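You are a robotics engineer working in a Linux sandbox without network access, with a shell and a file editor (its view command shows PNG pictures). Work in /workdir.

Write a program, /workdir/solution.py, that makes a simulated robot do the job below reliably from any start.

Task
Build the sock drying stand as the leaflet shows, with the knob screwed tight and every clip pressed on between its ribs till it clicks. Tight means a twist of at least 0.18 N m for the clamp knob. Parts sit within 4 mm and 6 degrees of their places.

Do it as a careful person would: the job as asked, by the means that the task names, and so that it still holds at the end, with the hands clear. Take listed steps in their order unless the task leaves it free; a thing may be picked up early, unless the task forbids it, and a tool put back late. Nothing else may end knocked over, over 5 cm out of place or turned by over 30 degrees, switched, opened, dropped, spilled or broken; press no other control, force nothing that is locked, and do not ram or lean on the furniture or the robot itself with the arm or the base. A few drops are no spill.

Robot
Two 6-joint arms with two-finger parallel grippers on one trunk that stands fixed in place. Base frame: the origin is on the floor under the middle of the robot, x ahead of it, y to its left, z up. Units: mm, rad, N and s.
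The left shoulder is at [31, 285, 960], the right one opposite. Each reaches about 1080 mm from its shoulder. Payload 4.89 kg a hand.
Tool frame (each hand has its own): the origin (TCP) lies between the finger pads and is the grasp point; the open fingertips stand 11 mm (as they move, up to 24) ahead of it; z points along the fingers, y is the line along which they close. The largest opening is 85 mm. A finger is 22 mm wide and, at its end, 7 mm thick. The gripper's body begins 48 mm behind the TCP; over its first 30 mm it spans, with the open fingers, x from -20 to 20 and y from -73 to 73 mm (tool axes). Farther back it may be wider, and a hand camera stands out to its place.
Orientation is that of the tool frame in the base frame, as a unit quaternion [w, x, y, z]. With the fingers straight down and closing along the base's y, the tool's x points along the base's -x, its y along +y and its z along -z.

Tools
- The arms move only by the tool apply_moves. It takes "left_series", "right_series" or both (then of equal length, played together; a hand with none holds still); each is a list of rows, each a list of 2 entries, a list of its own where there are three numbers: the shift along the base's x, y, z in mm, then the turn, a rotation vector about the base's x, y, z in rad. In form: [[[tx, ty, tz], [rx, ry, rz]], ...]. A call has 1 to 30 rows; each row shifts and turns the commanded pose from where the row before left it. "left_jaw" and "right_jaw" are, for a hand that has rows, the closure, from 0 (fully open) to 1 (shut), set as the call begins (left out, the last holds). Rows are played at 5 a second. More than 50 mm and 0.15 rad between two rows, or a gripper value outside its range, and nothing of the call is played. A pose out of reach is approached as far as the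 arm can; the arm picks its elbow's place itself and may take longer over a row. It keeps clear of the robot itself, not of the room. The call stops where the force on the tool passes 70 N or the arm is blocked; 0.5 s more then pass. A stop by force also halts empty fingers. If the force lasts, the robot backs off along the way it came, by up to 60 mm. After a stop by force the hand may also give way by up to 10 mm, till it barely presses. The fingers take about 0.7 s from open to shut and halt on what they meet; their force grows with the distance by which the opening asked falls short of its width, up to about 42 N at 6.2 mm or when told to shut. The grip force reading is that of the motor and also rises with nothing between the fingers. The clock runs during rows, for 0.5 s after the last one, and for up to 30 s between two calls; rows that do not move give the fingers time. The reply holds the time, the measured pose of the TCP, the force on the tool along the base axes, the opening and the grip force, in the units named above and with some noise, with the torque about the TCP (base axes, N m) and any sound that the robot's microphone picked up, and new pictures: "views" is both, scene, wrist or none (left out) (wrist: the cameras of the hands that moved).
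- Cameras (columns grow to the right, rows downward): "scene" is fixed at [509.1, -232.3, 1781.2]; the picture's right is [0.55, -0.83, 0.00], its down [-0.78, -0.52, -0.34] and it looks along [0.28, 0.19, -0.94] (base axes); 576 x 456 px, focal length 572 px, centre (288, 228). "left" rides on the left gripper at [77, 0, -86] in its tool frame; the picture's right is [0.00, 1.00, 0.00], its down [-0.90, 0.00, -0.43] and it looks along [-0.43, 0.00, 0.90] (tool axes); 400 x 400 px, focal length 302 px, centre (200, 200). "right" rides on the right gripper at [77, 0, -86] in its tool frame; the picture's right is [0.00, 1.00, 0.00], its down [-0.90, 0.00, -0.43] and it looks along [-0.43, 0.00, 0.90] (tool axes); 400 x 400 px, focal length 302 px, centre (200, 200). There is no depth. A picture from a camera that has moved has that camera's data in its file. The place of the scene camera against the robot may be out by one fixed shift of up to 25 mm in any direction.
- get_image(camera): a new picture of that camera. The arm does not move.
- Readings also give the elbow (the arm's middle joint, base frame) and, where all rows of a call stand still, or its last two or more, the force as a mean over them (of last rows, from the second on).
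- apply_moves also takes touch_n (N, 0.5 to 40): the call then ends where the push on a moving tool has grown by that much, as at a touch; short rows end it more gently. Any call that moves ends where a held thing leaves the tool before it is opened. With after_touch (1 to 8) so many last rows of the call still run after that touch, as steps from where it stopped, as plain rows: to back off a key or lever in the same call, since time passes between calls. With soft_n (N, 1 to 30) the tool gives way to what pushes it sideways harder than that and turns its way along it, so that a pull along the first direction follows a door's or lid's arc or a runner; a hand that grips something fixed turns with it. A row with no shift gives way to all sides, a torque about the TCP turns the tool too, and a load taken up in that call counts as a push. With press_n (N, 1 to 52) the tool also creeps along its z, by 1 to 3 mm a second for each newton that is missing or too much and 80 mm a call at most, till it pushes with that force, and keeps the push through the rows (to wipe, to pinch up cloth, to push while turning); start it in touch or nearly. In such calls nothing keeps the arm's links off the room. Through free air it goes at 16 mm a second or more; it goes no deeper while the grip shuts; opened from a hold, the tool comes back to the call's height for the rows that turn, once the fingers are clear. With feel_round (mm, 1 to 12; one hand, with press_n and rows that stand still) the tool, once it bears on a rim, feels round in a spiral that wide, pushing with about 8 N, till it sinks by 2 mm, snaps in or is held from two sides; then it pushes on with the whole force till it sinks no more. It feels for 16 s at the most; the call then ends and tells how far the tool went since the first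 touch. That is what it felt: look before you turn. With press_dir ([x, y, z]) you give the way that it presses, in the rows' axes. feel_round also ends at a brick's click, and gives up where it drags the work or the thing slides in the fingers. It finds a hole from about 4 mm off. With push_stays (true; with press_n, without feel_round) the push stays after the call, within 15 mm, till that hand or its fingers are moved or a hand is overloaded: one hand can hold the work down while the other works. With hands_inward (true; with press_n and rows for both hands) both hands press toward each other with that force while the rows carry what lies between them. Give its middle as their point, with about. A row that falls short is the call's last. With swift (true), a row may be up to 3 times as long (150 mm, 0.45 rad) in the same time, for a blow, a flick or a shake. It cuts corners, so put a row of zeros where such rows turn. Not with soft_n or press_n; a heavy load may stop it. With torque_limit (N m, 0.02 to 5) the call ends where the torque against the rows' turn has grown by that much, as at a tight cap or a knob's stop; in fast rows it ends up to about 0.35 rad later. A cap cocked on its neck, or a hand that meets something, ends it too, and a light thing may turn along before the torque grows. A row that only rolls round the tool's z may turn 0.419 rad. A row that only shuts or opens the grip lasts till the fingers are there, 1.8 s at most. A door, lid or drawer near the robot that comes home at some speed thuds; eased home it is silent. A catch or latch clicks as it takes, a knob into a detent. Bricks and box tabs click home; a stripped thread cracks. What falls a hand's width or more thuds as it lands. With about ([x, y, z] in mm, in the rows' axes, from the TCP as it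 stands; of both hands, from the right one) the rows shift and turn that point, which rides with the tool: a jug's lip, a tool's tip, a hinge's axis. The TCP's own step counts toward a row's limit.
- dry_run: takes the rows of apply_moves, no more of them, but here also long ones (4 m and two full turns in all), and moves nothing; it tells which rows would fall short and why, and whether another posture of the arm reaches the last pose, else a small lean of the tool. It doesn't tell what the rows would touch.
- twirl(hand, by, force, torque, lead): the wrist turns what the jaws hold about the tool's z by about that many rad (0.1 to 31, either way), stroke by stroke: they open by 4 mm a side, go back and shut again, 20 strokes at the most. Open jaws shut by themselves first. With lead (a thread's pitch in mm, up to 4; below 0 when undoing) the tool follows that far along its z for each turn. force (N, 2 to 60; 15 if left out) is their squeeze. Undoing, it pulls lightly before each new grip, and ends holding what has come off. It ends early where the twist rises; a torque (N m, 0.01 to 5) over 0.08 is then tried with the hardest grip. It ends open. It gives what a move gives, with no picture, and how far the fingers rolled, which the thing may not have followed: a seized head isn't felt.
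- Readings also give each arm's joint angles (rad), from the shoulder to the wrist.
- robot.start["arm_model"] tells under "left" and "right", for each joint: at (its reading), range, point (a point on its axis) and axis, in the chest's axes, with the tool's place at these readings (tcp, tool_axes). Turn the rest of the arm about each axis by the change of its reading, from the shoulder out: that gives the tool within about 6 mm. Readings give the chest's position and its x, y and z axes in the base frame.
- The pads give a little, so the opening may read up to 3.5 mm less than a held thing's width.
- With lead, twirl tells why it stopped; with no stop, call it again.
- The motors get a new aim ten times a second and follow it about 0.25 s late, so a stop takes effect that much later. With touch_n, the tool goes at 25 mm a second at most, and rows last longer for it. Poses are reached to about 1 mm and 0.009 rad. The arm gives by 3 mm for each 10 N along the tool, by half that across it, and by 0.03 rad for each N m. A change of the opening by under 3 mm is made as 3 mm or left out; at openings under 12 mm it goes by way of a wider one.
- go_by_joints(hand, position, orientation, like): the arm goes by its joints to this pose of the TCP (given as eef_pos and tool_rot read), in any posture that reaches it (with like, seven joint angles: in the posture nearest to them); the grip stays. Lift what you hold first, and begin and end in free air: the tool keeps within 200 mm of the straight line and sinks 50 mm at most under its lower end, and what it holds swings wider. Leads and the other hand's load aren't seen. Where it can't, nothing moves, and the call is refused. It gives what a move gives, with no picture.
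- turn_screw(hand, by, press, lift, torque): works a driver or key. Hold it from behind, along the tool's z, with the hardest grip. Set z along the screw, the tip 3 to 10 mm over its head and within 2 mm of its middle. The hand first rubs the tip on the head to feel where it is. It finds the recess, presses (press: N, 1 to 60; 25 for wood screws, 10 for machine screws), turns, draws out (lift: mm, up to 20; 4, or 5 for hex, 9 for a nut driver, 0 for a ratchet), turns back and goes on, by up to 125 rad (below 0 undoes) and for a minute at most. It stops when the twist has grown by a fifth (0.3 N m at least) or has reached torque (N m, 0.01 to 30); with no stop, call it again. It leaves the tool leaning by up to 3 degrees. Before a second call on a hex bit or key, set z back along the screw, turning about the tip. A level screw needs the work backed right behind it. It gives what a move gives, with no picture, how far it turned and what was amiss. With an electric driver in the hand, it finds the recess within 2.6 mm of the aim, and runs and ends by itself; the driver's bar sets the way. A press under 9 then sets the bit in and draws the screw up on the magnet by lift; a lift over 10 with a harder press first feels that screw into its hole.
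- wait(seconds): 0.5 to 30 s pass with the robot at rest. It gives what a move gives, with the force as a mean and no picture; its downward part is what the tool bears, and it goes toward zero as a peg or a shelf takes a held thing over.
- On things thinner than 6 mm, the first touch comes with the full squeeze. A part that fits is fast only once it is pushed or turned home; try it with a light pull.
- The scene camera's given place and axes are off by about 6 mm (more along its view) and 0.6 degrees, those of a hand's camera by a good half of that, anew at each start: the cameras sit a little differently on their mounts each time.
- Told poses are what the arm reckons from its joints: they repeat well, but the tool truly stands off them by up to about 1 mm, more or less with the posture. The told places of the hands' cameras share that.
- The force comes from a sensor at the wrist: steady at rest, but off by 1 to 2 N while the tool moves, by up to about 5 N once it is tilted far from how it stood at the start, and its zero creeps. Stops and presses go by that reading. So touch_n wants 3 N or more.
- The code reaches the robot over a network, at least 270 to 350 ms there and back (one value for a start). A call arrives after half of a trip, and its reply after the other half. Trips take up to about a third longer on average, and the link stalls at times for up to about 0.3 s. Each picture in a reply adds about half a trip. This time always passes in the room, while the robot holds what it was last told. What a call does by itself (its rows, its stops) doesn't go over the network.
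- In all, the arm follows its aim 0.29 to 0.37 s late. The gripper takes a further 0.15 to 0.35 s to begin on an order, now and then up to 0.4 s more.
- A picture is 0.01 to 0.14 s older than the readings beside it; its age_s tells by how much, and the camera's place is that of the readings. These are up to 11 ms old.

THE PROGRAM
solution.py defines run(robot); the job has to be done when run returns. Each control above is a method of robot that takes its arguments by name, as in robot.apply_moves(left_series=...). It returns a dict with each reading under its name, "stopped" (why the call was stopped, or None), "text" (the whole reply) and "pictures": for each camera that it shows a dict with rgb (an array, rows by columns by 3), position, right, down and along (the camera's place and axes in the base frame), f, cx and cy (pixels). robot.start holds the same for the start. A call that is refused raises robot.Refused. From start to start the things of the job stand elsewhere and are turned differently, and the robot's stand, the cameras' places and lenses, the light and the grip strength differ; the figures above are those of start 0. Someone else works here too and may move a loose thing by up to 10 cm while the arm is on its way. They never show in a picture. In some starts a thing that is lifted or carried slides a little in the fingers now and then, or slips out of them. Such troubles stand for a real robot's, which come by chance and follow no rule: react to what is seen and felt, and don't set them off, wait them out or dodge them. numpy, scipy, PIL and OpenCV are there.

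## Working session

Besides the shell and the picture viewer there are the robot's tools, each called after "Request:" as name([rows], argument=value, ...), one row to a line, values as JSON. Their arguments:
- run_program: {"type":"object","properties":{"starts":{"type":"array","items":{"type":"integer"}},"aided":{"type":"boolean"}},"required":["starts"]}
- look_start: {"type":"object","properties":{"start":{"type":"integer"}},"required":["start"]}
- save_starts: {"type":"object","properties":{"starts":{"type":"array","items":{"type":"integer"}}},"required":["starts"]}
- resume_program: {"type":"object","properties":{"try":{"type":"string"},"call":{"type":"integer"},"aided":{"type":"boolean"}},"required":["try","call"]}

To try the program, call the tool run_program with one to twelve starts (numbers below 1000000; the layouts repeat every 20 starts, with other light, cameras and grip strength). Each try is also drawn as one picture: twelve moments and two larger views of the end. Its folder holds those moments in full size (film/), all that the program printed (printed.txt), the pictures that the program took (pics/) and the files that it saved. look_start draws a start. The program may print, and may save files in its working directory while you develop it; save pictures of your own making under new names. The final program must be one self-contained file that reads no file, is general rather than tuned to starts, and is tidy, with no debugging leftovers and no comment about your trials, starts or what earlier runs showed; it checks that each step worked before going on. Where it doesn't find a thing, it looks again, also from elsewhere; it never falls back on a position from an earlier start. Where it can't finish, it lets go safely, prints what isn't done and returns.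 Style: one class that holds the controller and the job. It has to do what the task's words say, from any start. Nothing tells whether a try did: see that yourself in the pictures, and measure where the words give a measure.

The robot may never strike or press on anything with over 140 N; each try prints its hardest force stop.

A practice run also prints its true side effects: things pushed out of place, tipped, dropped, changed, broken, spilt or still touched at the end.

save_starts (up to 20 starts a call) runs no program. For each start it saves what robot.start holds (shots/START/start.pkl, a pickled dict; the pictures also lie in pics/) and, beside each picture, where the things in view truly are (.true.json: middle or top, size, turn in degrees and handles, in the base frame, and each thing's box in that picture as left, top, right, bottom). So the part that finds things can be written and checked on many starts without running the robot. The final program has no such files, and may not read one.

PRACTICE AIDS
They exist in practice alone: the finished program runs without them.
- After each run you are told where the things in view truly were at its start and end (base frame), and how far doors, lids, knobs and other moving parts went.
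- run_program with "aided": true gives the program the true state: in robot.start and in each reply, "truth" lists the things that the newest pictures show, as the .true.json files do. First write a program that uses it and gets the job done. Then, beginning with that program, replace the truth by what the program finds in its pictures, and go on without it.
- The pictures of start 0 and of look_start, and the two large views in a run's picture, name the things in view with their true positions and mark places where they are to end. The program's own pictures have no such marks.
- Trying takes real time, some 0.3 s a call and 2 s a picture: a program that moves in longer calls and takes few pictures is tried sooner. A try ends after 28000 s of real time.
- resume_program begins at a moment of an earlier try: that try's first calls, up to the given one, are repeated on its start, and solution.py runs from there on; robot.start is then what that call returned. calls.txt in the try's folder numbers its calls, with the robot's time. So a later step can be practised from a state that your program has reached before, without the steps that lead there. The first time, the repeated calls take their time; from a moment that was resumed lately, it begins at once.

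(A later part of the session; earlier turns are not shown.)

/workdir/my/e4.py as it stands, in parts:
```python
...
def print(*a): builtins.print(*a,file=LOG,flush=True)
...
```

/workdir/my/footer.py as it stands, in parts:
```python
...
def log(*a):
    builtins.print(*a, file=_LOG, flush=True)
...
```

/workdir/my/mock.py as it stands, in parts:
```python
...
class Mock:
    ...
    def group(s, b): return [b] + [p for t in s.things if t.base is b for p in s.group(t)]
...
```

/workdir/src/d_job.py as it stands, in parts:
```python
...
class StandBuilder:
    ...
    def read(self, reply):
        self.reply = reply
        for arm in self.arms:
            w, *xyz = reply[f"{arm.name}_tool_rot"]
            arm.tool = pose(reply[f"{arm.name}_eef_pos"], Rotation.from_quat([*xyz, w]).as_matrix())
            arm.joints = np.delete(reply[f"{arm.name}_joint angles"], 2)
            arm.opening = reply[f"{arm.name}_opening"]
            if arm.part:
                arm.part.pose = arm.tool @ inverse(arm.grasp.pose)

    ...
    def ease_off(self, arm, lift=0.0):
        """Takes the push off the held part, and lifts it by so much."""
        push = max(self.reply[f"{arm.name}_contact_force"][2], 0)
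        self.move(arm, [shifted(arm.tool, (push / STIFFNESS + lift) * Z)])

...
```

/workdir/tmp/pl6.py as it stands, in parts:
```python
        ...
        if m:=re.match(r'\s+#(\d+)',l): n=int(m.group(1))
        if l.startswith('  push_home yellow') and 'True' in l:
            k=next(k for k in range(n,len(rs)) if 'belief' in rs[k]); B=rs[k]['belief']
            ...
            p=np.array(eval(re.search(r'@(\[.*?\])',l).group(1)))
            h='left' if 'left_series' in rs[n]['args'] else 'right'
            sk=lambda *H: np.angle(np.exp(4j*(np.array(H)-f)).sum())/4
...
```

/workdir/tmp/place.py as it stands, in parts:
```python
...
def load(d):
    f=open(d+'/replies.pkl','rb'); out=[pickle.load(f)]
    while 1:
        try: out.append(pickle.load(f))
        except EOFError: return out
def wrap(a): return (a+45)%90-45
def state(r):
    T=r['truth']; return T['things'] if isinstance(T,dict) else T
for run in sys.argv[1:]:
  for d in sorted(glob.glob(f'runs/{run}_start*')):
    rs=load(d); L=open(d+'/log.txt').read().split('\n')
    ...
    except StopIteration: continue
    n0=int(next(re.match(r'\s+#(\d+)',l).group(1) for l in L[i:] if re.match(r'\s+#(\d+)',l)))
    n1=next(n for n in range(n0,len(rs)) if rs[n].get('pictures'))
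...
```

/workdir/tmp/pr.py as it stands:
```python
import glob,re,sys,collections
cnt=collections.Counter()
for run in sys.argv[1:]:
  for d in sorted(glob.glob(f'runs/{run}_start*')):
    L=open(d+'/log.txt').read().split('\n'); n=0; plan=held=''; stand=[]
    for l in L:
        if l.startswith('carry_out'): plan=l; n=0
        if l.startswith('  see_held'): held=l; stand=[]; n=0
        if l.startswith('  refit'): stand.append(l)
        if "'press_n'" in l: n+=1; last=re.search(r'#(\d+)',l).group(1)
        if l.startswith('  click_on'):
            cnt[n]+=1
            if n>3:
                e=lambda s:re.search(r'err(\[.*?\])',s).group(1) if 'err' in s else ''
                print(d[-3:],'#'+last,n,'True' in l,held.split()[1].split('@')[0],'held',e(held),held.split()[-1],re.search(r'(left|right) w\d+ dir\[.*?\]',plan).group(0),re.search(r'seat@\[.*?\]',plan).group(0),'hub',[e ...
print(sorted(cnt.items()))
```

Request:
run_program(starts=[435,436,437,438,439,440,441,442,443,444,445,446], aided=true)

```text
start 435: the program ran to its end; ended at 798 s after 262 calls; force stops 0; side effects: none; picture: runs/025_start435/film.png
truly, at the start (base frame, mm): stand foot middle [857.0, -79.0, 762.0], turned -102.0 degrees; square pole middle [680.0, 261.0, 753.0], turned 95.0 degrees; arm hub middle [1017.0, -300.0, 752.0], turned -90.0 degrees; stand arm middle [844.0, 167.0, 746.0], turned -76.0 degrees; stand arm middle [847.0, 324.0, 762.0], turned -84.0 degrees; stand arm middle [891.0, 328.0, 762.0], turned -84.0 degrees; stand arm middle [961.0, 158.0, 746.0], turned 69.0 degrees; clamp knob middle [702.0, -413.0, 751.0], turned -166.0 degrees; blue sock clip middle [844.0, -218.0, 766.0], turned -91.0 degrees; blue sock clip middle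 [757.0, -271.0, 748.0], turned 149.0 degrees; blue sock clip middle [793.0, -346.0, 766.0], turned -90.0 degrees; blue sock clip middle [812.0, -460.0, 748.0], turned 74.0 degrees; yellow sock clip middle [946.0, -234.0, 766.0], turned -84.0 degrees; yellow sock clip middle [918.0, -275.0, 766.0], turned -105.0 degrees; yellow sock clip middle [911.0, -339.0, 748.0], turned 64.0 degrees; yellow sock clip middle [903.0, -461.0, 748.0], turned 71.0 degrees
truly, at the end (base frame, mm): stand foot middle [743.0, -60.0, 762.0], turned -103.0 degrees; square pole middle [742.0, -60.0, 867.0], turned 167.0 degrees; arm hub middle [742.0, -60.0, 942.0], turned -104.0 degrees; stand arm middle [822.0, -79.0, 952.0], turned -13.0 degrees; stand arm middle [724.0, -140.0, 952.0], turned -103.0 degrees; stand arm middle [761.0, 20.0, 952.0], turned 77.0 degrees; stand arm middle [663.0, -41.0, 952.0], turned 167.0 degrees; clamp knob middle [742.0, -60.0, 979.0], turned 159.0 degrees; blue sock clip middle [759.0, 10.0, 946.0], turned -102.0 degrees; blue sock clip middle [812.0, -77.0, 946.0], turned -13.0 degrees; blue sock clip middle [726.0, -130.0, 947.0], turned -103.0 degrees; blue sock clip middle [672.0, -43.0, 946.0], turned 167.0 degrees; yellow sock clip middle [713.0, -185.0, 947.0], turned -103.0 degrees; yellow sock clip middle [772.0, 65.0, 946.0], turned -103.0 degrees; yellow sock clip middle [618.0, -31.0, 946.0], turned 168.0 degrees; yellow sock clip middle [867.0, -90.0, 946.0], turned 166.0 degrees
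3 setbacks; 0 drops; 798s The stand is built. calls 262 cpu 35

start 436: the program ran to its end; ended at 983 s after 319 calls; force stops 0; side effects: none; picture: runs/025_start436/film.png
truly, at the start (base frame, mm): stand foot middle [768.0, -37.0, 762.0], turned 15.0 degrees; square pole middle [675.0, 254.0, 753.0], turned 86.0 degrees; arm hub middle [665.0, -408.0, 752.0], turned 140.0 degrees; stand arm middle [773.0, 372.0, 762.0], turned -111.0 degrees; stand arm middle [663.0, 471.0, 746.0], turned -111.0 degrees; stand arm middle [984.0, 345.0, 746.0], turned -104.0 degrees; stand arm middle [923.0, 161.0, 746.0], turned 120.0 degrees; clamp knob middle [722.0, -218.0, 751.0], turned -105.0 degrees; blue sock clip middle [933.0, -126.0, 766.0], turned -87.0 degrees; blue sock clip middle [796.0, -207.0, 766.0], turned -78.0 degrees; blue sock clip middle [764.0, -320.0, 766.0], turned -99.0 degrees; blue sock clip middle [806.0, -373.0, 766.0], turned -60.0 degrees; yellow sock clip middle [889.0, -172.0, 766.0], turned -100.0 degrees; yellow sock clip middle [963.0, -239.0, 766.0], turned -110.0 degrees; yellow sock clip middle [884.0, -281.0, 748.0], turned 150.0 degrees; yellow sock clip middle [991.0, -335.0, 748.0], turned -83.0 degrees
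truly, at the end (base frame, mm): stand foot middle [718.0, -44.0, 762.0], turned -13.0 degrees; square pole middle [718.0, -44.0, 867.0], turned 167.0 degrees; arm hub middle [718.0, -44.0, 942.0], turned 166.0 degrees; stand arm middle [700.0, -124.0, 952.0], turned -103.0 degrees; stand arm middle [639.0, -24.0, 952.0], turned 166.0 degrees; stand arm middle [797.0, -65.0, 952.0], turned -14.0 degrees; stand arm middle [738.0, 35.0, 952.0], turned 76.0 degrees; clamp knob middle [718.0, -44.0, 979.0], turned -69.0 degrees; blue sock clip middle [736.0, 26.0, 946.0], turned -103.0 degrees; blue sock clip middle [702.0, -114.0, 946.0], turned -103.0 degrees; blue sock clip middle [648.0, -26.0, 946.0], turned -13.0 degrees; blue sock clip middle [788.0, -62.0, 947.0], turned -15.0 degrees; yellow sock clip middle [749.0, 80.0, 946.0], turned -103.0 degrees; yellow sock clip middle [690.0, -169.0, 946.0], turned -103.0 degrees; yellow sock clip middle [842.0, -76.0, 946.0], turned 166.0 degrees; yellow sock clip middle [594.0, -13.0, 946.0], turned 166.0 degrees
4 setbacks; 0 drops; 983s The stand is built. calls 319 cpu 43

start 437: the program ran to its end; ended at 922 s after 302 calls; force stops 0; side effects: none; picture: runs/025_start437/film.png
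truly, at the start (base frame, mm): stand foot middle [884.0, 171.0, 762.0], turned 23.0 degrees; square pole middle [651.0, 491.0, 753.0], turned 96.0 degrees; arm hub middle [722.0, 124.0, 752.0], turned -88.0 degrees; stand arm middle [777.0, 481.0, 762.0], turned -52.0 degrees; stand arm middle [827.0, 359.0, 746.0], turned -163.0 degrees; stand arm middle [848.0, 536.0, 762.0], turned -52.0 degrees; stand arm middle [884.0, 563.0, 762.0], turned -52.0 degrees; clamp knob middle [762.0, -114.0, 751.0], turned -4.0 degrees; blue sock clip middle [818.0, -51.0, 766.0], turned -89.0 degrees; blue sock clip middle [715.0, -33.0, 766.0], turned -63.0 degrees; blue sock clip middle [734.0, -190.0, 748.0], turned -58.0 degrees; blue sock clip middle [782.0, -254.0, 766.0], turned -71.0 degrees; yellow sock clip middle [881.0, -27.0, 766.0], turned -111.0 degrees; yellow sock clip middle [957.0, -24.0, 766.0], turned -107.0 degrees; yellow sock clip middle [932.0, -131.0, 748.0], turned -171.0 degrees; yellow sock clip middle [1021.0, -144.0, 766.0], turned -66.0 degrees
truly, at the end (base frame, mm): stand foot middle [723.0, -47.0, 762.0], turned -13.0 degrees; square pole middle [723.0, -47.0, 867.0], turned 167.0 degrees; arm hub middle [723.0, -47.0, 942.0], turned -105.0 degrees; stand arm middle [802.0, -67.0, 952.0], turned -14.0 degrees; stand arm middle [644.0, -26.0, 952.0], turned 166.0 degrees; stand arm middle [702.0, -126.0, 952.0], turned -104.0 degrees; stand arm middle [744.0, 33.0, 952.0], turned 76.0 degrees; clamp knob middle [723.0, -47.0, 979.0], turned -27.0 degrees; blue sock clip middle [741.0, 23.0, 947.0], turned -104.0 degrees; blue sock clip middle [654.0, -28.0, 946.0], turned -15.0 degrees; blue sock clip middle [705.0, -116.0, 946.0],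 turned 75.0 degrees; blue sock clip middle [793.0, -65.0, 946.0], turned -15.0 degrees; yellow sock clip middle [755.0, 77.0, 947.0], turned -105.0 degrees; yellow sock clip middle [691.0, -170.0, 946.0], turned -105.0 degrees; yellow sock clip middle [847.0, -78.0, 946.0], turned -13.0 degrees; yellow sock clip middle [599.0, -14.0, 946.0], turned -16.0 degrees
1 setbacks; 0 drops; 922s The stand is built. calls 302 cpu 35

start 438: the program ran to its end; ended at 714 s after 237 calls; force stops 0; side effects: none; picture: runs/025_start438/film.png
truly, at the start (base frame, mm): stand foot middle [764.0, 12.0, 762.0], turned -104.0 degrees; square pole middle [678.0, 381.0, 753.0], turned 70.0 degrees; arm hub middle [688.0, -158.0, 752.0], turned -8.0 degrees; stand arm middle [859.0, 189.0, 746.0], turned 156.0 degrees; stand arm middle [825.0, 379.0, 762.0], turned -106.0 degrees; stand arm middle [868.0, 366.0, 762.0], turned -106.0 degrees; stand arm middle [912.0, 354.0, 762.0], turned -106.0 degrees; clamp knob middle [732.0, -294.0, 751.0], turned 104.0 degrees; blue sock clip middle [925.0, -64.0, 766.0], turned -88.0 degrees; blue sock clip middle [883.0, -183.0, 766.0], turned -87.0 degrees; blue sock clip middle [843.0, -263.0, 766.0], turned -71.0 degrees; blue sock clip middle [802.0, -316.0, 766.0], turned -59.0 degrees; yellow sock clip middle [921.0, -132.0, 766.0], turned -111.0 degrees; yellow sock clip middle [1019.0, -211.0, 766.0], turned -87.0 degrees; yellow sock clip middle [1018.0, -302.0, 766.0], turned -55.0 degrees; yellow sock clip middle [795.0, -408.0, 748.0], turned -124.0 degrees
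truly, at the end (base frame, mm): stand foot middle [716.0, -62.0, 762.0], turned -103.0 degrees; square pole middle [716.0, -62.0, 867.0], turned 167.0 degrees; arm hub middle [715.0, -61.0, 942.0], turned -13.0 degrees; stand arm middle [636.0, -42.0, 952.0], turned 167.0 degrees; stand arm middle [795.0, -81.0, 952.0], turned -13.0 degrees; stand arm middle [735.0, 18.0, 952.0], turned 77.0 degrees; stand arm middle [697.0, -141.0, 952.0], turned -103.0 degrees; clamp knob middle [716.0, -62.0, 979.0], turned 61.0 degrees; blue sock clip middle [699.0, -131.0, 946.0], turned -103.0 degrees; blue sock clip middle [732.0, 9.0, 947.0], turned -103.0 degrees; blue sock clip middle [785.0, -79.0, 946.0], turned -14.0 degrees; blue sock clip middle [646.0, -45.0, 946.0], turned -13.0 degrees; yellow sock clip middle [745.0, 63.0, 947.0], turned -103.0 degrees; yellow sock clip middle [840.0, -92.0, 946.0], turned -13.0 degrees; yellow sock clip middle [686.0, -186.0, 946.0], turned -103.0 degrees; yellow sock clip middle [591.0, -32.0, 946.0], turned -13.0 degrees
1 setbacks; 0 drops; 714s The stand is built. calls 237 cpu 29

start 439: the program ran to its end; ended at 807 s after 286 calls; force stops 0; side effects: none; picture: runs/025_start439/film.png
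truly, at the start (base frame, mm): stand foot middle [777.0, 97.0, 762.0], turned -131.0 degrees; square pole middle [665.0, 387.0, 753.0], turned 106.0 degrees; arm hub middle [857.0, -80.0, 752.0], turned 156.0 degrees; stand arm middle [803.0, 514.0, 746.0], turned 171.0 degrees; stand arm middle [850.0, 266.0, 746.0], turned -8.0 degrees; stand arm middle [893.0, 378.0, 762.0], turned -90.0 degrees; stand arm middle [938.0, 378.0, 762.0], turned -90.0 degrees; clamp knob middle [661.0, -199.0, 751.0], turned 57.0 degrees; blue sock clip middle [940.0, -120.0, 766.0], turned -80.0 degrees; blue sock clip middle [826.0, -214.0, 766.0], turned -118.0 degrees; blue sock clip middle [730.0, -308.0, 766.0], turned -73.0 degrees; blue sock clip middle [840.0, -295.0, 766.0], turned -107.0 degrees; yellow sock clip middle [976.0, -186.0, 766.0], turned -65.0 degrees; yellow sock clip middle [908.0, -241.0, 766.0], turned -100.0 degrees; yellow sock clip middle [1047.0, -242.0, 766.0], turned -113.0 degrees; yellow sock clip middle [797.0, -409.0, 766.0], turned -123.0 degrees
truly, at the end (base frame, mm): stand foot middle [712.0, -45.0, 762.0], turned -103.0 degrees; square pole middle [712.0, -45.0, 867.0], turned 167.0 degrees; arm hub middle [712.0, -45.0, 942.0], turned 166.0 degrees; stand arm middle [792.0, -63.0, 952.0], turned -12.0 degrees; stand arm middle [632.0, -26.0, 952.0], turned 167.0 degrees; stand arm middle [730.0, 34.0, 952.0], turned 77.0 degrees; stand arm middle [694.0, -125.0, 952.0], turned -102.0 degrees; clamp knob middle [712.0, -45.0, 979.0], turned 22.0 degrees; blue sock clip middle [642.0, -28.0, 946.0], turned -14.0 degrees; blue sock clip middle [728.0, 25.0, 946.0], turned -103.0 degrees; blue sock clip middle [783.0, -61.0, 946.0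], turned -13.0 degrees; blue sock clip middle [696.0, -115.0, 947.0], turned -103.0 degrees; yellow sock clip middle [587.0, -16.0, 946.0], turned -13.0 degrees; yellow sock clip middle [741.0, 80.0, 946.0], turned -103.0 degrees; yellow sock clip middle [837.0, -73.0, 946.0], turned -12.0 degrees; yellow sock clip middle [684.0, -170.0, 947.0], turned -102.0 degrees
0 setbacks; 0 drops; 807s The stand is built. calls 286 cpu 25

start 440: the program ran to its end; ended at 900 s after 287 calls; force stops 0; side effects: none; picture: runs/025_start440/film.png
truly, at the start (base frame, mm): stand foot middle [884.0, -57.0, 762.0], turned -145.0 degrees; square pole middle [690.0, 296.0, 753.0], turned 89.0 degrees; arm hub middle [685.0, -123.0, 752.0], turned 87.0 degrees; stand arm middle [799.0, 325.0, 762.0], turned -94.0 degrees; stand arm middle [799.0, 145.0, 746.0], turned 54.0 degrees; stand arm middle [1078.0, 207.0, 746.0], turned 80.0 degrees; stand arm middle [998.0, 355.0, 749.0], turned 81.0 degrees; clamp knob middle [674.0, -350.0, 751.0], turned 107.0 degrees; blue sock clip middle [851.0, -239.0, 766.0], turned -65.0 degrees; blue sock clip middle [747.0, -287.0, 766.0], turned -81.0 degrees; blue sock clip middle [752.0, -365.0, 766.0], turned -68.0 degrees; blue sock clip middle [750.0, -435.0, 748.0], turned -6.0 degrees; yellow sock clip middle [922.0, -276.0, 766.0], turned -92.0 degrees; yellow sock clip middle [956.0, -235.0, 766.0], turned -107.0 degrees; yellow sock clip middle [975.0, -344.0, 766.0], turned -67.0 degrees; yellow sock clip middle [925.0, -413.0, 748.0], turned -178.0 degrees
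truly, at the end (base frame, mm): stand foot middle [726.0, -58.0, 762.0], turned -104.0 degrees; square pole middle [726.0, -58.0, 867.0], turned 166.0 degrees; arm hub middle [726.0, -58.0, 942.0], turned 75.0 degrees; stand arm middle [705.0, -137.0, 952.0], turned -105.0 degrees; stand arm middle [746.0, 21.0, 952.0], turned 76.0 degrees; stand arm middle [805.0, -78.0, 952.0], turned -14.0 degrees; stand arm middle [647.0, -37.0, 952.0], turned 165.0 degrees; clamp knob middle [726.0, -58.0, 979.0], turned 91.0 degrees; blue sock clip middle [656.0, -40.0, 946.0], turned -14.0 degrees; blue sock clip middle [707.0, -128.0, 946.0], turned -104.0 degrees; blue sock clip middle [795.0, -76.0, 946.0], turned -14.0 degrees; blue sock clip middle [743.0, 12.0, 947.0], turned -103.0 degrees; yellow sock clip middle [693.0, -182.0, 946.0], turned -105.0 degrees; yellow sock clip middle [757.0, 66.0, 946.0], turned -103.0 degrees; yellow sock clip middle [602.0, -26.0, 946.0], turned -15.0 degrees; yellow sock clip middle [850.0, -89.0, 946.0], turned 165.0 degrees
1 setbacks; 0 drops; 900s The stand is built. calls 287 cpu 39

start 441: the program ran to its end; ended at 748 s after 247 calls; force stops 0; side effects: none; picture: runs/025_start441/film.png
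truly, at the start (base frame, mm): stand foot middle [818.0, -15.0, 762.0], turned 49.0 degrees; square pole middle [672.0, 286.0, 753.0], turned 102.0 degrees; arm hub middle [674.0, -211.0, 752.0], turned -136.0 degrees; stand arm middle [1094.0, 392.0, 746.0], turned -113.0 degrees; stand arm middle [844.0, 317.0, 762.0], turned -94.0 degrees; stand arm middle [738.0, 200.0, 746.0], turned -91.0 degrees; stand arm middle [878.0, 221.0, 746.0], turned 13.0 degrees; clamp knob middle [702.0, -377.0, 751.0], turned 156.0 degrees; blue sock clip middle [823.0, -214.0, 766.0], turned -76.0 degrees; blue sock clip middle [798.0, -296.0, 748.0], turned 114.0 degrees; blue sock clip middle [851.0, -410.0, 766.0], turned -75.0 degrees; blue sock clip middle [850.0, -450.0, 766.0], turned -93.0 degrees; yellow sock clip middle [936.0, -203.0, 766.0], turned -116.0 degrees; yellow sock clip middle [959.0, -293.0, 766.0], turned -94.0 degrees; yellow sock clip middle [867.0, -356.0, 766.0], turned -90.0 degrees; yellow sock clip middle [973.0, -475.0, 766.0], turned -111.0 degrees
truly, at the end (base frame, mm): stand foot middle [719.0, -45.0, 762.0], turned 77.0 degrees; square pole middle [719.0, -45.0, 867.0], turned 167.0 degrees; arm hub middle [719.0, -45.0, 942.0], turned -104.0 degrees; stand arm middle [798.0, -64.0, 952.0], turned -13.0 degrees; stand arm middle [700.0, -125.0, 952.0], turned -103.0 degrees; stand arm middle [737.0, 34.0, 952.0], turned 77.0 degrees; stand arm middle [640.0, -25.0, 952.0], turned 166.0 degrees; clamp knob middle [719.0, -45.0, 979.0], turned -155.0 degrees; blue sock clip middle [702.0, -115.0, 946.0], turned -103.0 degrees; blue sock clip middle [735.0, 25.0, 946.0], turned -102.0 degrees; blue sock clip middle [649.0, -28.0, 947.0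], turned -14.0 degrees; blue sock clip middle [789.0, -62.0, 947.0], turned -13.0 degrees; yellow sock clip middle [748.0, 79.0, 946.0], turned -103.0 degrees; yellow sock clip middle [595.0, -14.0, 946.0], turned -13.0 degrees; yellow sock clip middle [690.0, -170.0, 946.0], turned -103.0 degrees; yellow sock clip middle [843.0, -75.0, 946.0], turned 167.0 degrees
0 setbacks; 0 drops; 748s The stand is built. calls 247 cpu 30

start 442: the program ran to its end; ended at 1033 s after 349 calls; force stops 0; side effects: none; picture: runs/025_start442/film.png
truly, at the start (base frame, mm): stand foot middle [707.0, 79.0, 762.0], turned 70.0 degrees; square pole middle [639.0, 330.0, 753.0], turned 93.0 degrees; arm hub middle [753.0, -93.0, 752.0], turned 43.0 degrees; stand arm middle [901.0, 378.0, 762.0], turned -85.0 degrees; stand arm middle [779.0, 423.0, 746.0], turned -62.0 degrees; stand arm middle [794.0, 287.0, 746.0], turned 16.0 degrees; stand arm middle [914.0, 176.0, 746.0], turned -179.0 degrees; clamp knob middle [694.0, -198.0, 751.0], turned -97.0 degrees; blue sock clip middle [794.0, -187.0, 766.0], turned -112.0 degrees; blue sock clip middle [837.0, -112.0, 766.0], turned -83.0 degrees; blue sock clip middle [799.0, -253.0, 748.0], turned -78.0 degrees; blue sock clip middle [759.0, -367.0, 766.0], turned -64.0 degrees; yellow sock clip middle [918.0, -172.0, 766.0], turned -70.0 degrees; yellow sock clip middle [931.0, -242.0, 766.0], turned -108.0 degrees; yellow sock clip middle [998.0, -240.0, 766.0], turned -122.0 degrees; yellow sock clip middle [952.0, -326.0, 748.0], turned 137.0 degrees
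truly, at the end (base frame, mm): stand foot middle [720.0, 7.0, 762.0], turned 77.0 degrees; square pole middle [720.0, 8.0, 867.0], turned 167.0 degrees; arm hub middle [719.0, 8.0, 942.0], turned 76.0 degrees; stand arm middle [700.0, -72.0, 952.0], turned -103.0 degrees; stand arm middle [739.0, 87.0, 952.0], turned 77.0 degrees; stand arm middle [799.0, -11.0, 952.0], turned -13.0 degrees; stand arm middle [640.0, 28.0, 952.0], turned 166.0 degrees; clamp knob middle [720.0, 8.0, 979.0], turned -66.0 degrees; blue sock clip middle [703.0, -62.0, 946.0], turned -103.0 degrees; blue sock clip middle [650.0, 26.0, 946.0], turned -14.0 degrees; blue sock clip middle [790.0, -9.0, 946.0], turned 168.0 degrees; blue sock clip middle [736.0, 78.0, 947.0], turned -103.0 degrees; yellow sock clip middle [595.0, 39.0, 946.0], turned -14.0 degrees; yellow sock clip middle [844.0, -22.0, 946.0], turned 167.0 degrees; yellow sock clip middle [749.0, 132.0, 947.0], turned -103.0 degrees; yellow sock clip middle [690.0, -117.0, 946.0], turned 77.0 degrees
1 setbacks; 0 drops; 1033s The stand is built. calls 349 cpu 28

start 443: the program ran to its end; ended at 853 s after 292 calls; force stops 0; side effects: none; picture: runs/025_start443/film.png
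truly, at the start (base frame, mm): stand foot middle [851.0, 27.0, 762.0], turned 155.0 degrees; square pole middle [704.0, 412.0, 753.0], turned 98.0 degrees; arm hub middle [852.0, -454.0, 752.0], turned -72.0 degrees; stand arm middle [827.0, 431.0, 762.0], turned -92.0 degrees; stand arm middle [872.0, 430.0, 762.0], turned -92.0 degrees; stand arm middle [973.0, 301.0, 746.0], turned -88.0 degrees; stand arm middle [836.0, 276.0, 746.0], turned 89.0 degrees; clamp knob middle [719.0, -204.0, 751.0], turned -78.0 degrees; blue sock clip middle [814.0, -179.0, 766.0], turned -114.0 degrees; blue sock clip middle [843.0, -232.0, 766.0], turned -123.0 degrees; blue sock clip middle [813.0, -282.0, 766.0], turned -110.0 degrees; blue sock clip middle [908.0, -284.0, 766.0], turned -86.0 degrees; yellow sock clip middle [892.0, -160.0, 766.0], turned -118.0 degrees; yellow sock clip middle [970.0, -216.0, 748.0], turned 112.0 degrees; yellow sock clip middle [1027.0, -306.0, 766.0], turned -56.0 degrees; yellow sock clip middle [913.0, -349.0, 766.0], turned -122.0 degrees
truly, at the end (base frame, mm): stand foot middle [762.0, -1.0, 762.0], turned 166.0 degrees; square pole middle [762.0, -1.0, 867.0], turned 166.0 degrees; arm hub middle [762.0, -1.0, 942.0], turned -15.0 degrees; stand arm middle [782.0, 78.0, 952.0], turned 77.0 degrees; stand arm middle [741.0, -81.0, 952.0], turned -105.0 degrees; stand arm middle [841.0, -24.0, 952.0], turned -16.0 degrees; stand arm middle [684.0, 21.0, 952.0], turned 164.0 degrees; clamp knob middle [762.0, -1.0, 979.0], turned -108.0 degrees; blue sock clip middle [743.0, -71.0, 947.0], turned -105.0 degrees; blue sock clip middle [831.0, -21.0, 946.0], turned -15.0 degrees; blue sock clip middle [779.0, 69.0, 946.0], turned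 -104.0 degrees; blue sock clip middle [693.0, 18.0, 946.0], turned -15.0 degrees; yellow sock clip middle [792.0, 123.0, 946.0], turned -104.0 degrees; yellow sock clip middle [885.0, -36.0, 946.0], turned 165.0 degrees; yellow sock clip middle [639.0, 33.0, 946.0], turned -16.0 degrees; yellow sock clip middle [729.0, -125.0, 947.0], turned -106.0 degrees
1 setbacks; 0 drops; 853s The stand is built. calls 292 cpu 28

start 444: the program ran to its end; ended at 917 s after 282 calls; force stops 0; side effects: none; picture: runs/025_start444/film.png
truly, at the start (base frame, mm): stand foot middle [849.0, 9.0, 762.0], turned -6.0 degrees; square pole middle [713.0, 384.0, 753.0], turned 92.0 degrees; arm hub middle [719.0, -377.0, 752.0], turned 47.0 degrees; stand arm middle [653.0, 408.0, 746.0], turned -95.0 degrees; stand arm middle [819.0, 421.0, 762.0], turned -92.0 degrees; stand arm middle [881.0, 196.0, 746.0], turned 163.0 degrees; stand arm middle [1103.0, 346.0, 746.0], turned -100.0 degrees; clamp knob middle [730.0, -180.0, 751.0], turned 154.0 degrees; blue sock clip middle [850.0, -153.0, 748.0], turned 39.0 degrees; blue sock clip middle [808.0, -241.0, 748.0], turned -174.0 degrees; blue sock clip middle [816.0, -294.0, 766.0], turned -95.0 degrees; blue sock clip middle [911.0, -307.0, 766.0], turned -85.0 degrees; yellow sock clip middle [938.0, -140.0, 766.0], turned -117.0 degrees; yellow sock clip middle [947.0, -227.0, 748.0], turned 18.0 degrees; yellow sock clip middle [995.0, -331.0, 748.0], turned 125.0 degrees; yellow sock clip middle [888.0, -390.0, 766.0], turned -75.0 degrees
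truly, at the end (base frame, mm): stand foot middle [721.0, -46.0, 762.0], turned -13.0 degrees; square pole middle [721.0, -46.0, 867.0], turned 167.0 degrees; arm hub middle [721.0, -45.0, 942.0], turned 77.0 degrees; stand arm middle [801.0, -64.0, 952.0], turned -13.0 degrees; stand arm middle [703.0, -125.0, 952.0], turned -102.0 degrees; stand arm middle [739.0, 34.0, 952.0], turned 78.0 degrees; stand arm middle [641.0, -27.0, 952.0], turned 167.0 degrees; clamp knob middle [721.0, -46.0, 979.0], turned 127.0 degrees; blue sock clip middle [651.0, -29.0, 946.0], turned -13.0 degrees; blue sock clip middle [792.0, -62.0, 947.0], turned 167.0 degrees; blue sock clip middle [705.0, -116.0, 946.0], turned -103.0 degrees; blue sock clip middle [737.0, 25.0, 946.0], turned -103.0 degrees; yellow sock clip middle [846.0, -74.0, 947.0], turned 167.0 degrees; yellow sock clip middle [693.0, -170.0, 946.0], turned -103.0 degrees; yellow sock clip middle [749.0, 80.0, 946.0], turned -102.0 degrees; yellow sock clip middle [596.0, -16.0, 946.0], turned -12.0 degrees
0 setbacks; 0 drops; 917s The stand is built. calls 282 cpu 35

start 445: the program ran to its end; ended at 756 s after 250 calls; force stops 0; side effects: none; picture: runs/025_start445/film.png
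truly, at the start (base frame, mm): stand foot middle [820.0, -38.0, 762.0], turned 180.0 degrees; square pole middle [691.0, 315.0, 753.0], turned 86.0 degrees; arm hub middle [696.0, -306.0, 752.0], turned 121.0 degrees; stand arm middle [629.0, 255.0, 746.0], turned 91.0 degrees; stand arm middle [866.0, 329.0, 762.0], turned -102.0 degrees; stand arm middle [780.0, 172.0, 746.0], turned -64.0 degrees; stand arm middle [963.0, 164.0, 746.0], turned -174.0 degrees; clamp knob middle [703.0, -440.0, 751.0], turned -116.0 degrees; blue sock clip middle [825.0, -182.0, 766.0], turned -103.0 degrees; blue sock clip middle [810.0, -325.0, 748.0], turned -156.0 degrees; blue sock clip middle [919.0, -349.0, 766.0], turned -82.0 degrees; blue sock clip middle [808.0, -469.0, 766.0], turned -66.0 degrees; yellow sock clip middle [940.0, -280.0, 766.0], turned -125.0 degrees; yellow sock clip middle [1005.0, -288.0, 766.0], turned -108.0 degrees; yellow sock clip middle [957.0, -412.0, 766.0], turned -108.0 degrees; yellow sock clip middle [804.0, -407.0, 766.0], turned -121.0 degrees
truly, at the end (base frame, mm): stand foot middle [722.0, -46.0, 762.0], turned 167.0 degrees; square pole middle [722.0, -46.0, 867.0], turned 167.0 degrees; arm hub middle [722.0, -47.0, 942.0], turned 167.0 degrees; stand arm middle [802.0, -64.0, 952.0], turned -12.0 degrees; stand arm middle [705.0, -127.0, 952.0], turned -101.0 degrees; stand arm middle [740.0, 33.0, 952.0], turned 78.0 degrees; stand arm middle [642.0, -29.0, 952.0], turned 168.0 degrees; clamp knob middle [722.0, -46.0, 979.0], turned -25.0 degrees; blue sock clip middle [651.0, -31.0, 947.0], turned -12.0 degrees; blue sock clip middle [792.0, -62.0, 946.0], turned 167.0 degrees; blue sock clip middle [707.0, -117.0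, 946.0], turned -103.0 degrees; blue sock clip middle [738.0, 23.0, 946.0], turned -102.0 degrees; yellow sock clip middle [847.0, -74.0, 946.0], turned 168.0 degrees; yellow sock clip middle [750.0, 78.0, 946.0], turned -103.0 degrees; yellow sock clip middle [596.0, -19.0, 946.0], turned -12.0 degrees; yellow sock clip middle [696.0, -172.0, 946.0], turned -101.0 degrees
1 setbacks; 0 drops; 756s The stand is built. calls 250 cpu 29

start 446: the program ran to its end; ended at 801 s after 266 calls; force stops 0; side effects: none; picture: runs/025_start446/film.png
truly, at the start (base frame, mm): stand foot middle [742.0, 38.0, 762.0], turned -24.0 degrees; square pole middle [700.0, 381.0, 753.0], turned 90.0 degrees; arm hub middle [936.0, -94.0, 752.0], turned -163.0 degrees; stand arm middle [647.0, 335.0, 746.0], turned -96.0 degrees; stand arm middle [917.0, 277.0, 746.0], turned -93.0 degrees; stand arm middle [855.0, 390.0, 762.0], turned -77.0 degrees; stand arm middle [899.0, 400.0, 762.0], turned -77.0 degrees; clamp knob middle [756.0, -268.0, 751.0], turned -71.0 degrees; blue sock clip middle [781.0, -164.0, 766.0], turned -89.0 degrees; blue sock clip middle [855.0, -220.0, 766.0], turned -96.0 degrees; blue sock clip middle [842.0, -283.0, 748.0], turned 150.0 degrees; blue sock clip middle [805.0, -402.0, 748.0], turned 49.0 degrees; yellow sock clip middle [935.0, -160.0, 766.0], turned -99.0 degrees; yellow sock clip middle [950.0, -234.0, 748.0], turned -161.0 degrees; yellow sock clip middle [918.0, -309.0, 766.0], turned -86.0 degrees; yellow sock clip middle [1040.0, -358.0, 766.0], turned -125.0 degrees
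truly, at the end (base frame, mm): stand foot middle [714.0, -62.0, 762.0], turned -13.0 degrees; square pole middle [713.0, -62.0, 867.0], turned 167.0 degrees; arm hub middle [713.0, -62.0, 942.0], turned 167.0 degrees; stand arm middle [634.0, -43.0, 952.0], turned 167.0 degrees; stand arm middle [793.0, -81.0, 952.0], turned -13.0 degrees; stand arm middle [732.0, 17.0, 952.0], turned 77.0 degrees; stand arm middle [696.0, -142.0, 952.0], turned -102.0 degrees; clamp knob middle [713.0, -62.0, 979.0], turned -111.0 degrees; blue sock clip middle [730.0, 8.0, 946.0], turned -103.0 degrees; blue sock clip middle [698.0, -133.0, 946.0], turned -103.0 degrees; blue sock clip middle [784.0, -79.0, 947.0], turned 167.0 degrees; blue sock clip middle [644.0, -45.0, 947.0], turned 167.0 degrees; yellow sock clip middle [686.0, -187.0, 946.0], turned -102.0 degrees; yellow sock clip middle [838.0, -92.0, 946.0], turned 167.0 degrees; yellow sock clip middle [742.0, 62.0, 946.0], turned -102.0 degrees; yellow sock clip middle [589.0, -32.0, 946.0], turned -13.0 degrees
1 setbacks; 0 drops; 800s The stand is built. calls 266 cpu 33
```

```bash
cd /workdir && export OPENBLAS_NUM_THREADS=1 && python tmp/place.py 025 | cut -c1-150; grep -H '^!!' runs/025_*/log.txt | grep -v "is built" | sed 's/runs.025_start//; s/.log.txt//' | cut -c1-130; python tmp/pr.py 025 | tail -5 | cut -c1-200
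```

```text
025_start435 f-13 p+0 h+0 a+0+0+0+0 | f-13 p+0 h+0 a+0+0+0+1 | f-13 p+0 h-1 a+0+0+0+0 [-1.3, -0.1, -0.1, -1.1] 
025_start436 f-13 p+0 h+0 a+0+0+0+0 | f-13 p+1 h+0 a+0+0+1+0 | f-13 p+0 h-1 a-1-1-1+0 [-3.3, -2.3, -2.3, 0.8] 
025_start437 f-13 p+0 h+0 a+0+0+0+0 | f-13 p+1 h-1 a+0-1-1-1 | f-13 p+0 h-2 a-1-1-1-1 [-2.3, -3.3, -4.3, -3.5] ***
025_start438 f-13 p+0 h+0 a+0+0+0+0 | f-13 p+1 h+0 a+0+0+1+0 | f-13 p+0 h+0 a+0+0+0+0 [-1.3, -0.1, -1.1, -1.3] 
025_start439 f-13 p+0 h+0 a+0+0+0+0 | f-13 p+1 h-1 a+2+1+0+1 | f-13 p+0 h-1 a+1+0+0+1 [0.8, -0.1, -0.1, 0.8] 
025_start440 f-13 p+0 h+0 a+0+0+0+0 | f-14 p+0 h-1 a-1+0-1+0 | f-14 p+0 h-1 a+0+0-1-1 [-0.1, -0.1, -1.1, -2.0] 
025_start441 f-13 p+0 h+0 a+0+0+0+0 | f-13 p+0 h-1 a+0+0+0+0 | f-13 p+0 h-1 a+0+0-1+0 [-1.3, -0.4, -2.3, -0.1] 
025_start442 f-13 p+0 h+0 a+0+0+0+0 | f-13 p+1 h+0 a+0+1+0+0 | f-13 p+0 h-1 a+0+0-1+0 [-0.4, -0.1, -3.0, -1.3] 
025_start443 f-13 p+0 h+0 a+0+0+0+0 | f-14 p+1 h+0 a+0+0+0+0 | f-14 p+0 h-1 a-2+1-2-1 [-4.2, 0.9, -3.3, -2.0] ***
025_start444 f-13 p+0 h+0 a+0+0+0+0 | f-13 p+1 h+1 a+1+2+1+1 | f-13 p+0 h+0 a+0+1+0+1 [0.8, 1.1, -1.1, 0.6] 
025_start445 f-13 p+0 h+0 a+0+0+0+0 | f-13 p+2 h+2 a+3+2+2+2 | f-13 p+0 h+0 a+1+1+1+2 [0.8, 0.6, 2.0, 3.0] 
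025_start446 f-13 p+0 h+0 a+0+0+0+0 | f-13 p+2 h+1 a+2+1+1+1 | f-13 p+0 h+0 a+0+0+0+1 [-1.3, 0.6, -1.1, 0.8] 
435:!! Setback: the fingers did not get the arm.
435:!! Setback: the arm is not where it was.
435:!! Setback: the arm is not where it was.
436:!! Setback: the blue slipped out of the hand.
436:!! Setback: the blue slipped out of the hand.
436:!! Setback: the yellow slipped out of the hand.
436:!! Setback: the yellow slipped out of the hand.
437:!! Setback: the foot is not where it was.
438:!! Setback: the arm slipped out of the hand.
440:!! Setback: the hub slipped out of the hand.
442:!! Setback: the knob does not go into its seat.
443:!! Setback: the fingers did not get the knob.
445:!! Setback: the fingers did not get the knob.
446:!! Setback: the fingers did not get the hub.
439 #282 9 True yellow held [-1.1, 0.9, -0.0] tilt0/1 right w21 dir[-0.13, -0.22, -0.97] seat@[833.0, -75.0, 922.0] hub ['[-1.7, 0.3, -0.1]']
442 #316 5 True yellow held [-0.4, -0.3, 0.5] tilt1/1 right w21 dir[0.08, 0.25, -0.97] seat@[841.0, -22.0, 922.0] hub ['[-0.9, 0.3, -0.1]']
443 #242 9 False yellow held [0.7, -0.7, 0.4] tilt0/0 right w21 dir[0.23, 0.44, -0.87] seat@[793.0, 121.0, 922.0] hub ['[-3.2, -2.2, -0.1]']
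446 #195 4 True blue held [-1.4, 0.8, 0.7] tilt0/1 right w21 dir[0.68, 0.53, -0.5] seat@[642.0, -45.0, 921.0] hub ['[-0.0, 1.4, -0.1]']
[(0, 20), (1, 68), (2, 3), (3, 1), (4, 1), (5, 1), (6, 1), (9, 2)]
```

```bash
cd /workdir && export OPENBLAS_NUM_THREADS=1 && cat > tmp/pl7.py <<'E'
import sys,glob,re,numpy as np
runs=sys.argv[1:]; sys.argv=sys.argv[:1]
exec(open('tmp/place.py').read().split('for run in')[0])
rows=[]
for d in [d for run in runs for d in sorted(glob.glob(f'runs/{run}_start*'))]:
    rs=load(d); L=open(d+'/log.txt').read().split('\n')
    last={}
    for r in rs:
        for t in state(r) if r.get('truth') else []:
            if 'foot' in t['name']: last['foot']=t
        for t in state(r) if r.get('truth') else []:
            if 'yellow' in t['name'] and 940<t['centre'][2]<950:
                v=np.subtract(t['centre'],last['foot']['centre']); last[int(round((np.degrees(np.arctan2(v[1],v[0]))+13)/90))%4]=t
    ft=wrap(last['foot']['yaw']); n=0; c=np.array(last['foot']['centre']); out=[]
    for l in L:
        if m:=re.match(r'\s+#(\d+)',l): n=int(m.group(1))
        if l.startswith('  push_home yellow'): t0=n
        if l.startswith('  click_on yellow') and 'True' in l:
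            h='left' if 'left_series' in rs[n]['args'] else 'right'
            P=lambda k:np.array(rs[k][h+'_eef_pos'])-c
            v=P(n); q=int(round((np.degrees(np.arctan2(v[1],v[0]))+13)/90))%4; a=np.radians(ft+90*q); tan=np.array([-np.sin(a),np.cos(a),0])
            cmd=np.array(rs[t0+1]['args'][h+'_series'][0][0])@tan
            e=(np.array(last[q]['centre'])-c)@tan
            rows.append((q,P(t0)@tan,cmd,(P(t0+1)-P(t0))@tan,(P(n)-P(t0+1))@tan,e,(np.array(rs[t0+1][h+'_contact_force'])-rs[t0][h+'_contact_force'])@tan))
            out.append('q%d at%+.1f cmd%+.1f did%+.1f pr%+.1f end%+.1f'%rows[-1][:6])
    print(d[-3:],' | '.join(out))
A=np.array(rows); print(A.mean(0).round(2),A.std(0).round(2)); print('did/cmd',np.polyfit(A[:,2],A[:,3],1).round(2),'end~at,did',np.linalg.lstsq(np.c_[A[:,1],A[:,3],np.ones(len(A))],A[:,5],rcond=None)[0].round(2))
E
python tmp/pl7.py 025
```

```text
435 q1 at-0.9 cmd+0.3 did-0.0 pr+0.6 end-0.1 | q3 at+0.3 cmd-0.7 did-1.1 pr+1.2 end-1.1 | q2 at+0.9 cmd-1.3 did-0.7 pr-1.7 end-0.1 | q0 at-1.1 cmd+1.4 did+1.1 pr-0.9 end-1.3
436 q1 at-1.7 cmd+0.5 did+0.1 pr+0.9 end-2.3 | q3 at-0.3 cmd+0.1 did-0.1 pr+0.7 end+0.8 | q0 at-3.8 cmd+1.3 did+0.8 pr-0.6 end-3.3 | q2 at-1.2 cmd+1.8 did+2.3 pr-1.5 end-2.3
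437 q1 at-4.1 cmd-0.2 did-0.0 pr+0.0 end-3.3 | q3 at-4.7 cmd+1.6 did+1.6 pr+1.3 end-3.5 | q2 at-4.2 cmd+2.5 did+2.7 pr-1.4 end-4.3 | q0 at-0.1 cmd-2.5 did-2.2 pr-0.1 end-2.3
438 q1 at+1.5 cmd-0.3 did-0.1 pr+0.0 end-0.1 | q3 at-1.8 cmd+0.6 did+0.9 pr+0.7 end-1.3 | q2 at-0.0 cmd-0.3 did+0.1 pr-0.9 end-1.1 | q0 at-0.8 cmd+0.6 did+0.0 pr-0.2 end-1.3
439 q3 at+2.3 cmd-1.3 did-1.0 pr+0.5 end+0.8 | q1 at+1.1 cmd-1.1 did-1.2 pr+0.8 end-0.1 | q2 at-1.1 cmd+0.3 did+0.1 pr-0.2 end-0.1 | q0 at+1.5 cmd-0.6 did-0.3 pr+0.0 end+0.8
440 q3 at-3.6 cmd+2.1 did+2.2 pr+1.1 end-2.0 | q1 at+0.7 cmd+0.4 did+0.0 pr+0.5 end-0.1 | q2 at-2.5 cmd+1.7 did+2.1 pr-1.0 end-1.1 | q0 at-0.6 cmd+1.7 did+1.8 pr-0.5 end-0.1
441 q3 at+0.1 cmd-0.1 did-0.1 pr+1.2 end-0.1 | q1 at-0.7 cmd+0.3 did-0.1 pr+0.5 end-0.4 | q2 at-2.6 cmd+1.1 did+1.2 pr+0.0 end-2.3 | q0 at-1.7 cmd+0.5 did+0.1 pr+0.0 end-1.3
442 q2 at-2.8 cmd+0.2 did-0.1 pr-0.5 end-3.1 | q0 at-0.4 cmd-0.3 did+0.0 pr+0.4 end-0.4 | q1 at-0.4 cmd-0.7 did-1.2 pr+0.8 end-0.1 | q3 at-1.5 cmd-0.2 did-0.0 pr+0.1 end-1.3
443 q3 at-1.3 cmd+0.7 did+1.0 pr+0.1 end-2.0 | q1 at-0.2 cmd+0.8 did+0.6 pr+0.7 end+0.9 | q2 at-3.5 cmd+1.5 did+0.9 pr-0.7 end-3.2 | q0 at-3.3 cmd-0.8 did+0.1 pr-0.9 end-4.2
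444 q2 at+1.2 cmd-1.4 did-0.9 pr-0.9 end-1.1 | q0 at+0.6 cmd-0.1 did+0.0 pr-0.5 end+0.8 | q3 at+1.2 cmd-0.1 did-0.0 pr+0.8 end+0.6 | q1 at+1.8 cmd-1.6 did-2.1 pr+0.7 end+1.1
445 q2 at+2.0 cmd-1.5 did-1.0 pr+0.0 end+2.0 | q0 at+1.7 cmd-1.6 did-0.9 pr-0.5 end+0.8 | q3 at+4.0 cmd-2.5 did-2.2 pr+0.9 end+3.0 | q1 at+0.4 cmd+0.9 did+0.7 pr+0.7 end+0.6
446 q3 at+0.3 cmd-0.4 did-0.1 pr+0.5 end+0.8 | q1 at+0.3 cmd+0.1 did-0.0 pr+0.5 end+0.6 | q2 at-2.2 cmd+0.9 did+1.2 pr+0.0 end-1.1 | q0 at-0.3 cmd+0.2 did+0.1 pr-0.4 end-1.3
[ 1.5  -0.66  0.1   0.13  0.05 -0.83 -0.03] [1.12 1.9  1.15 1.1  0.75 1.61 0.33]
did/cmd [0.91 0.04] end~at,did [ 0.85  0.28 -0.3 ]
```

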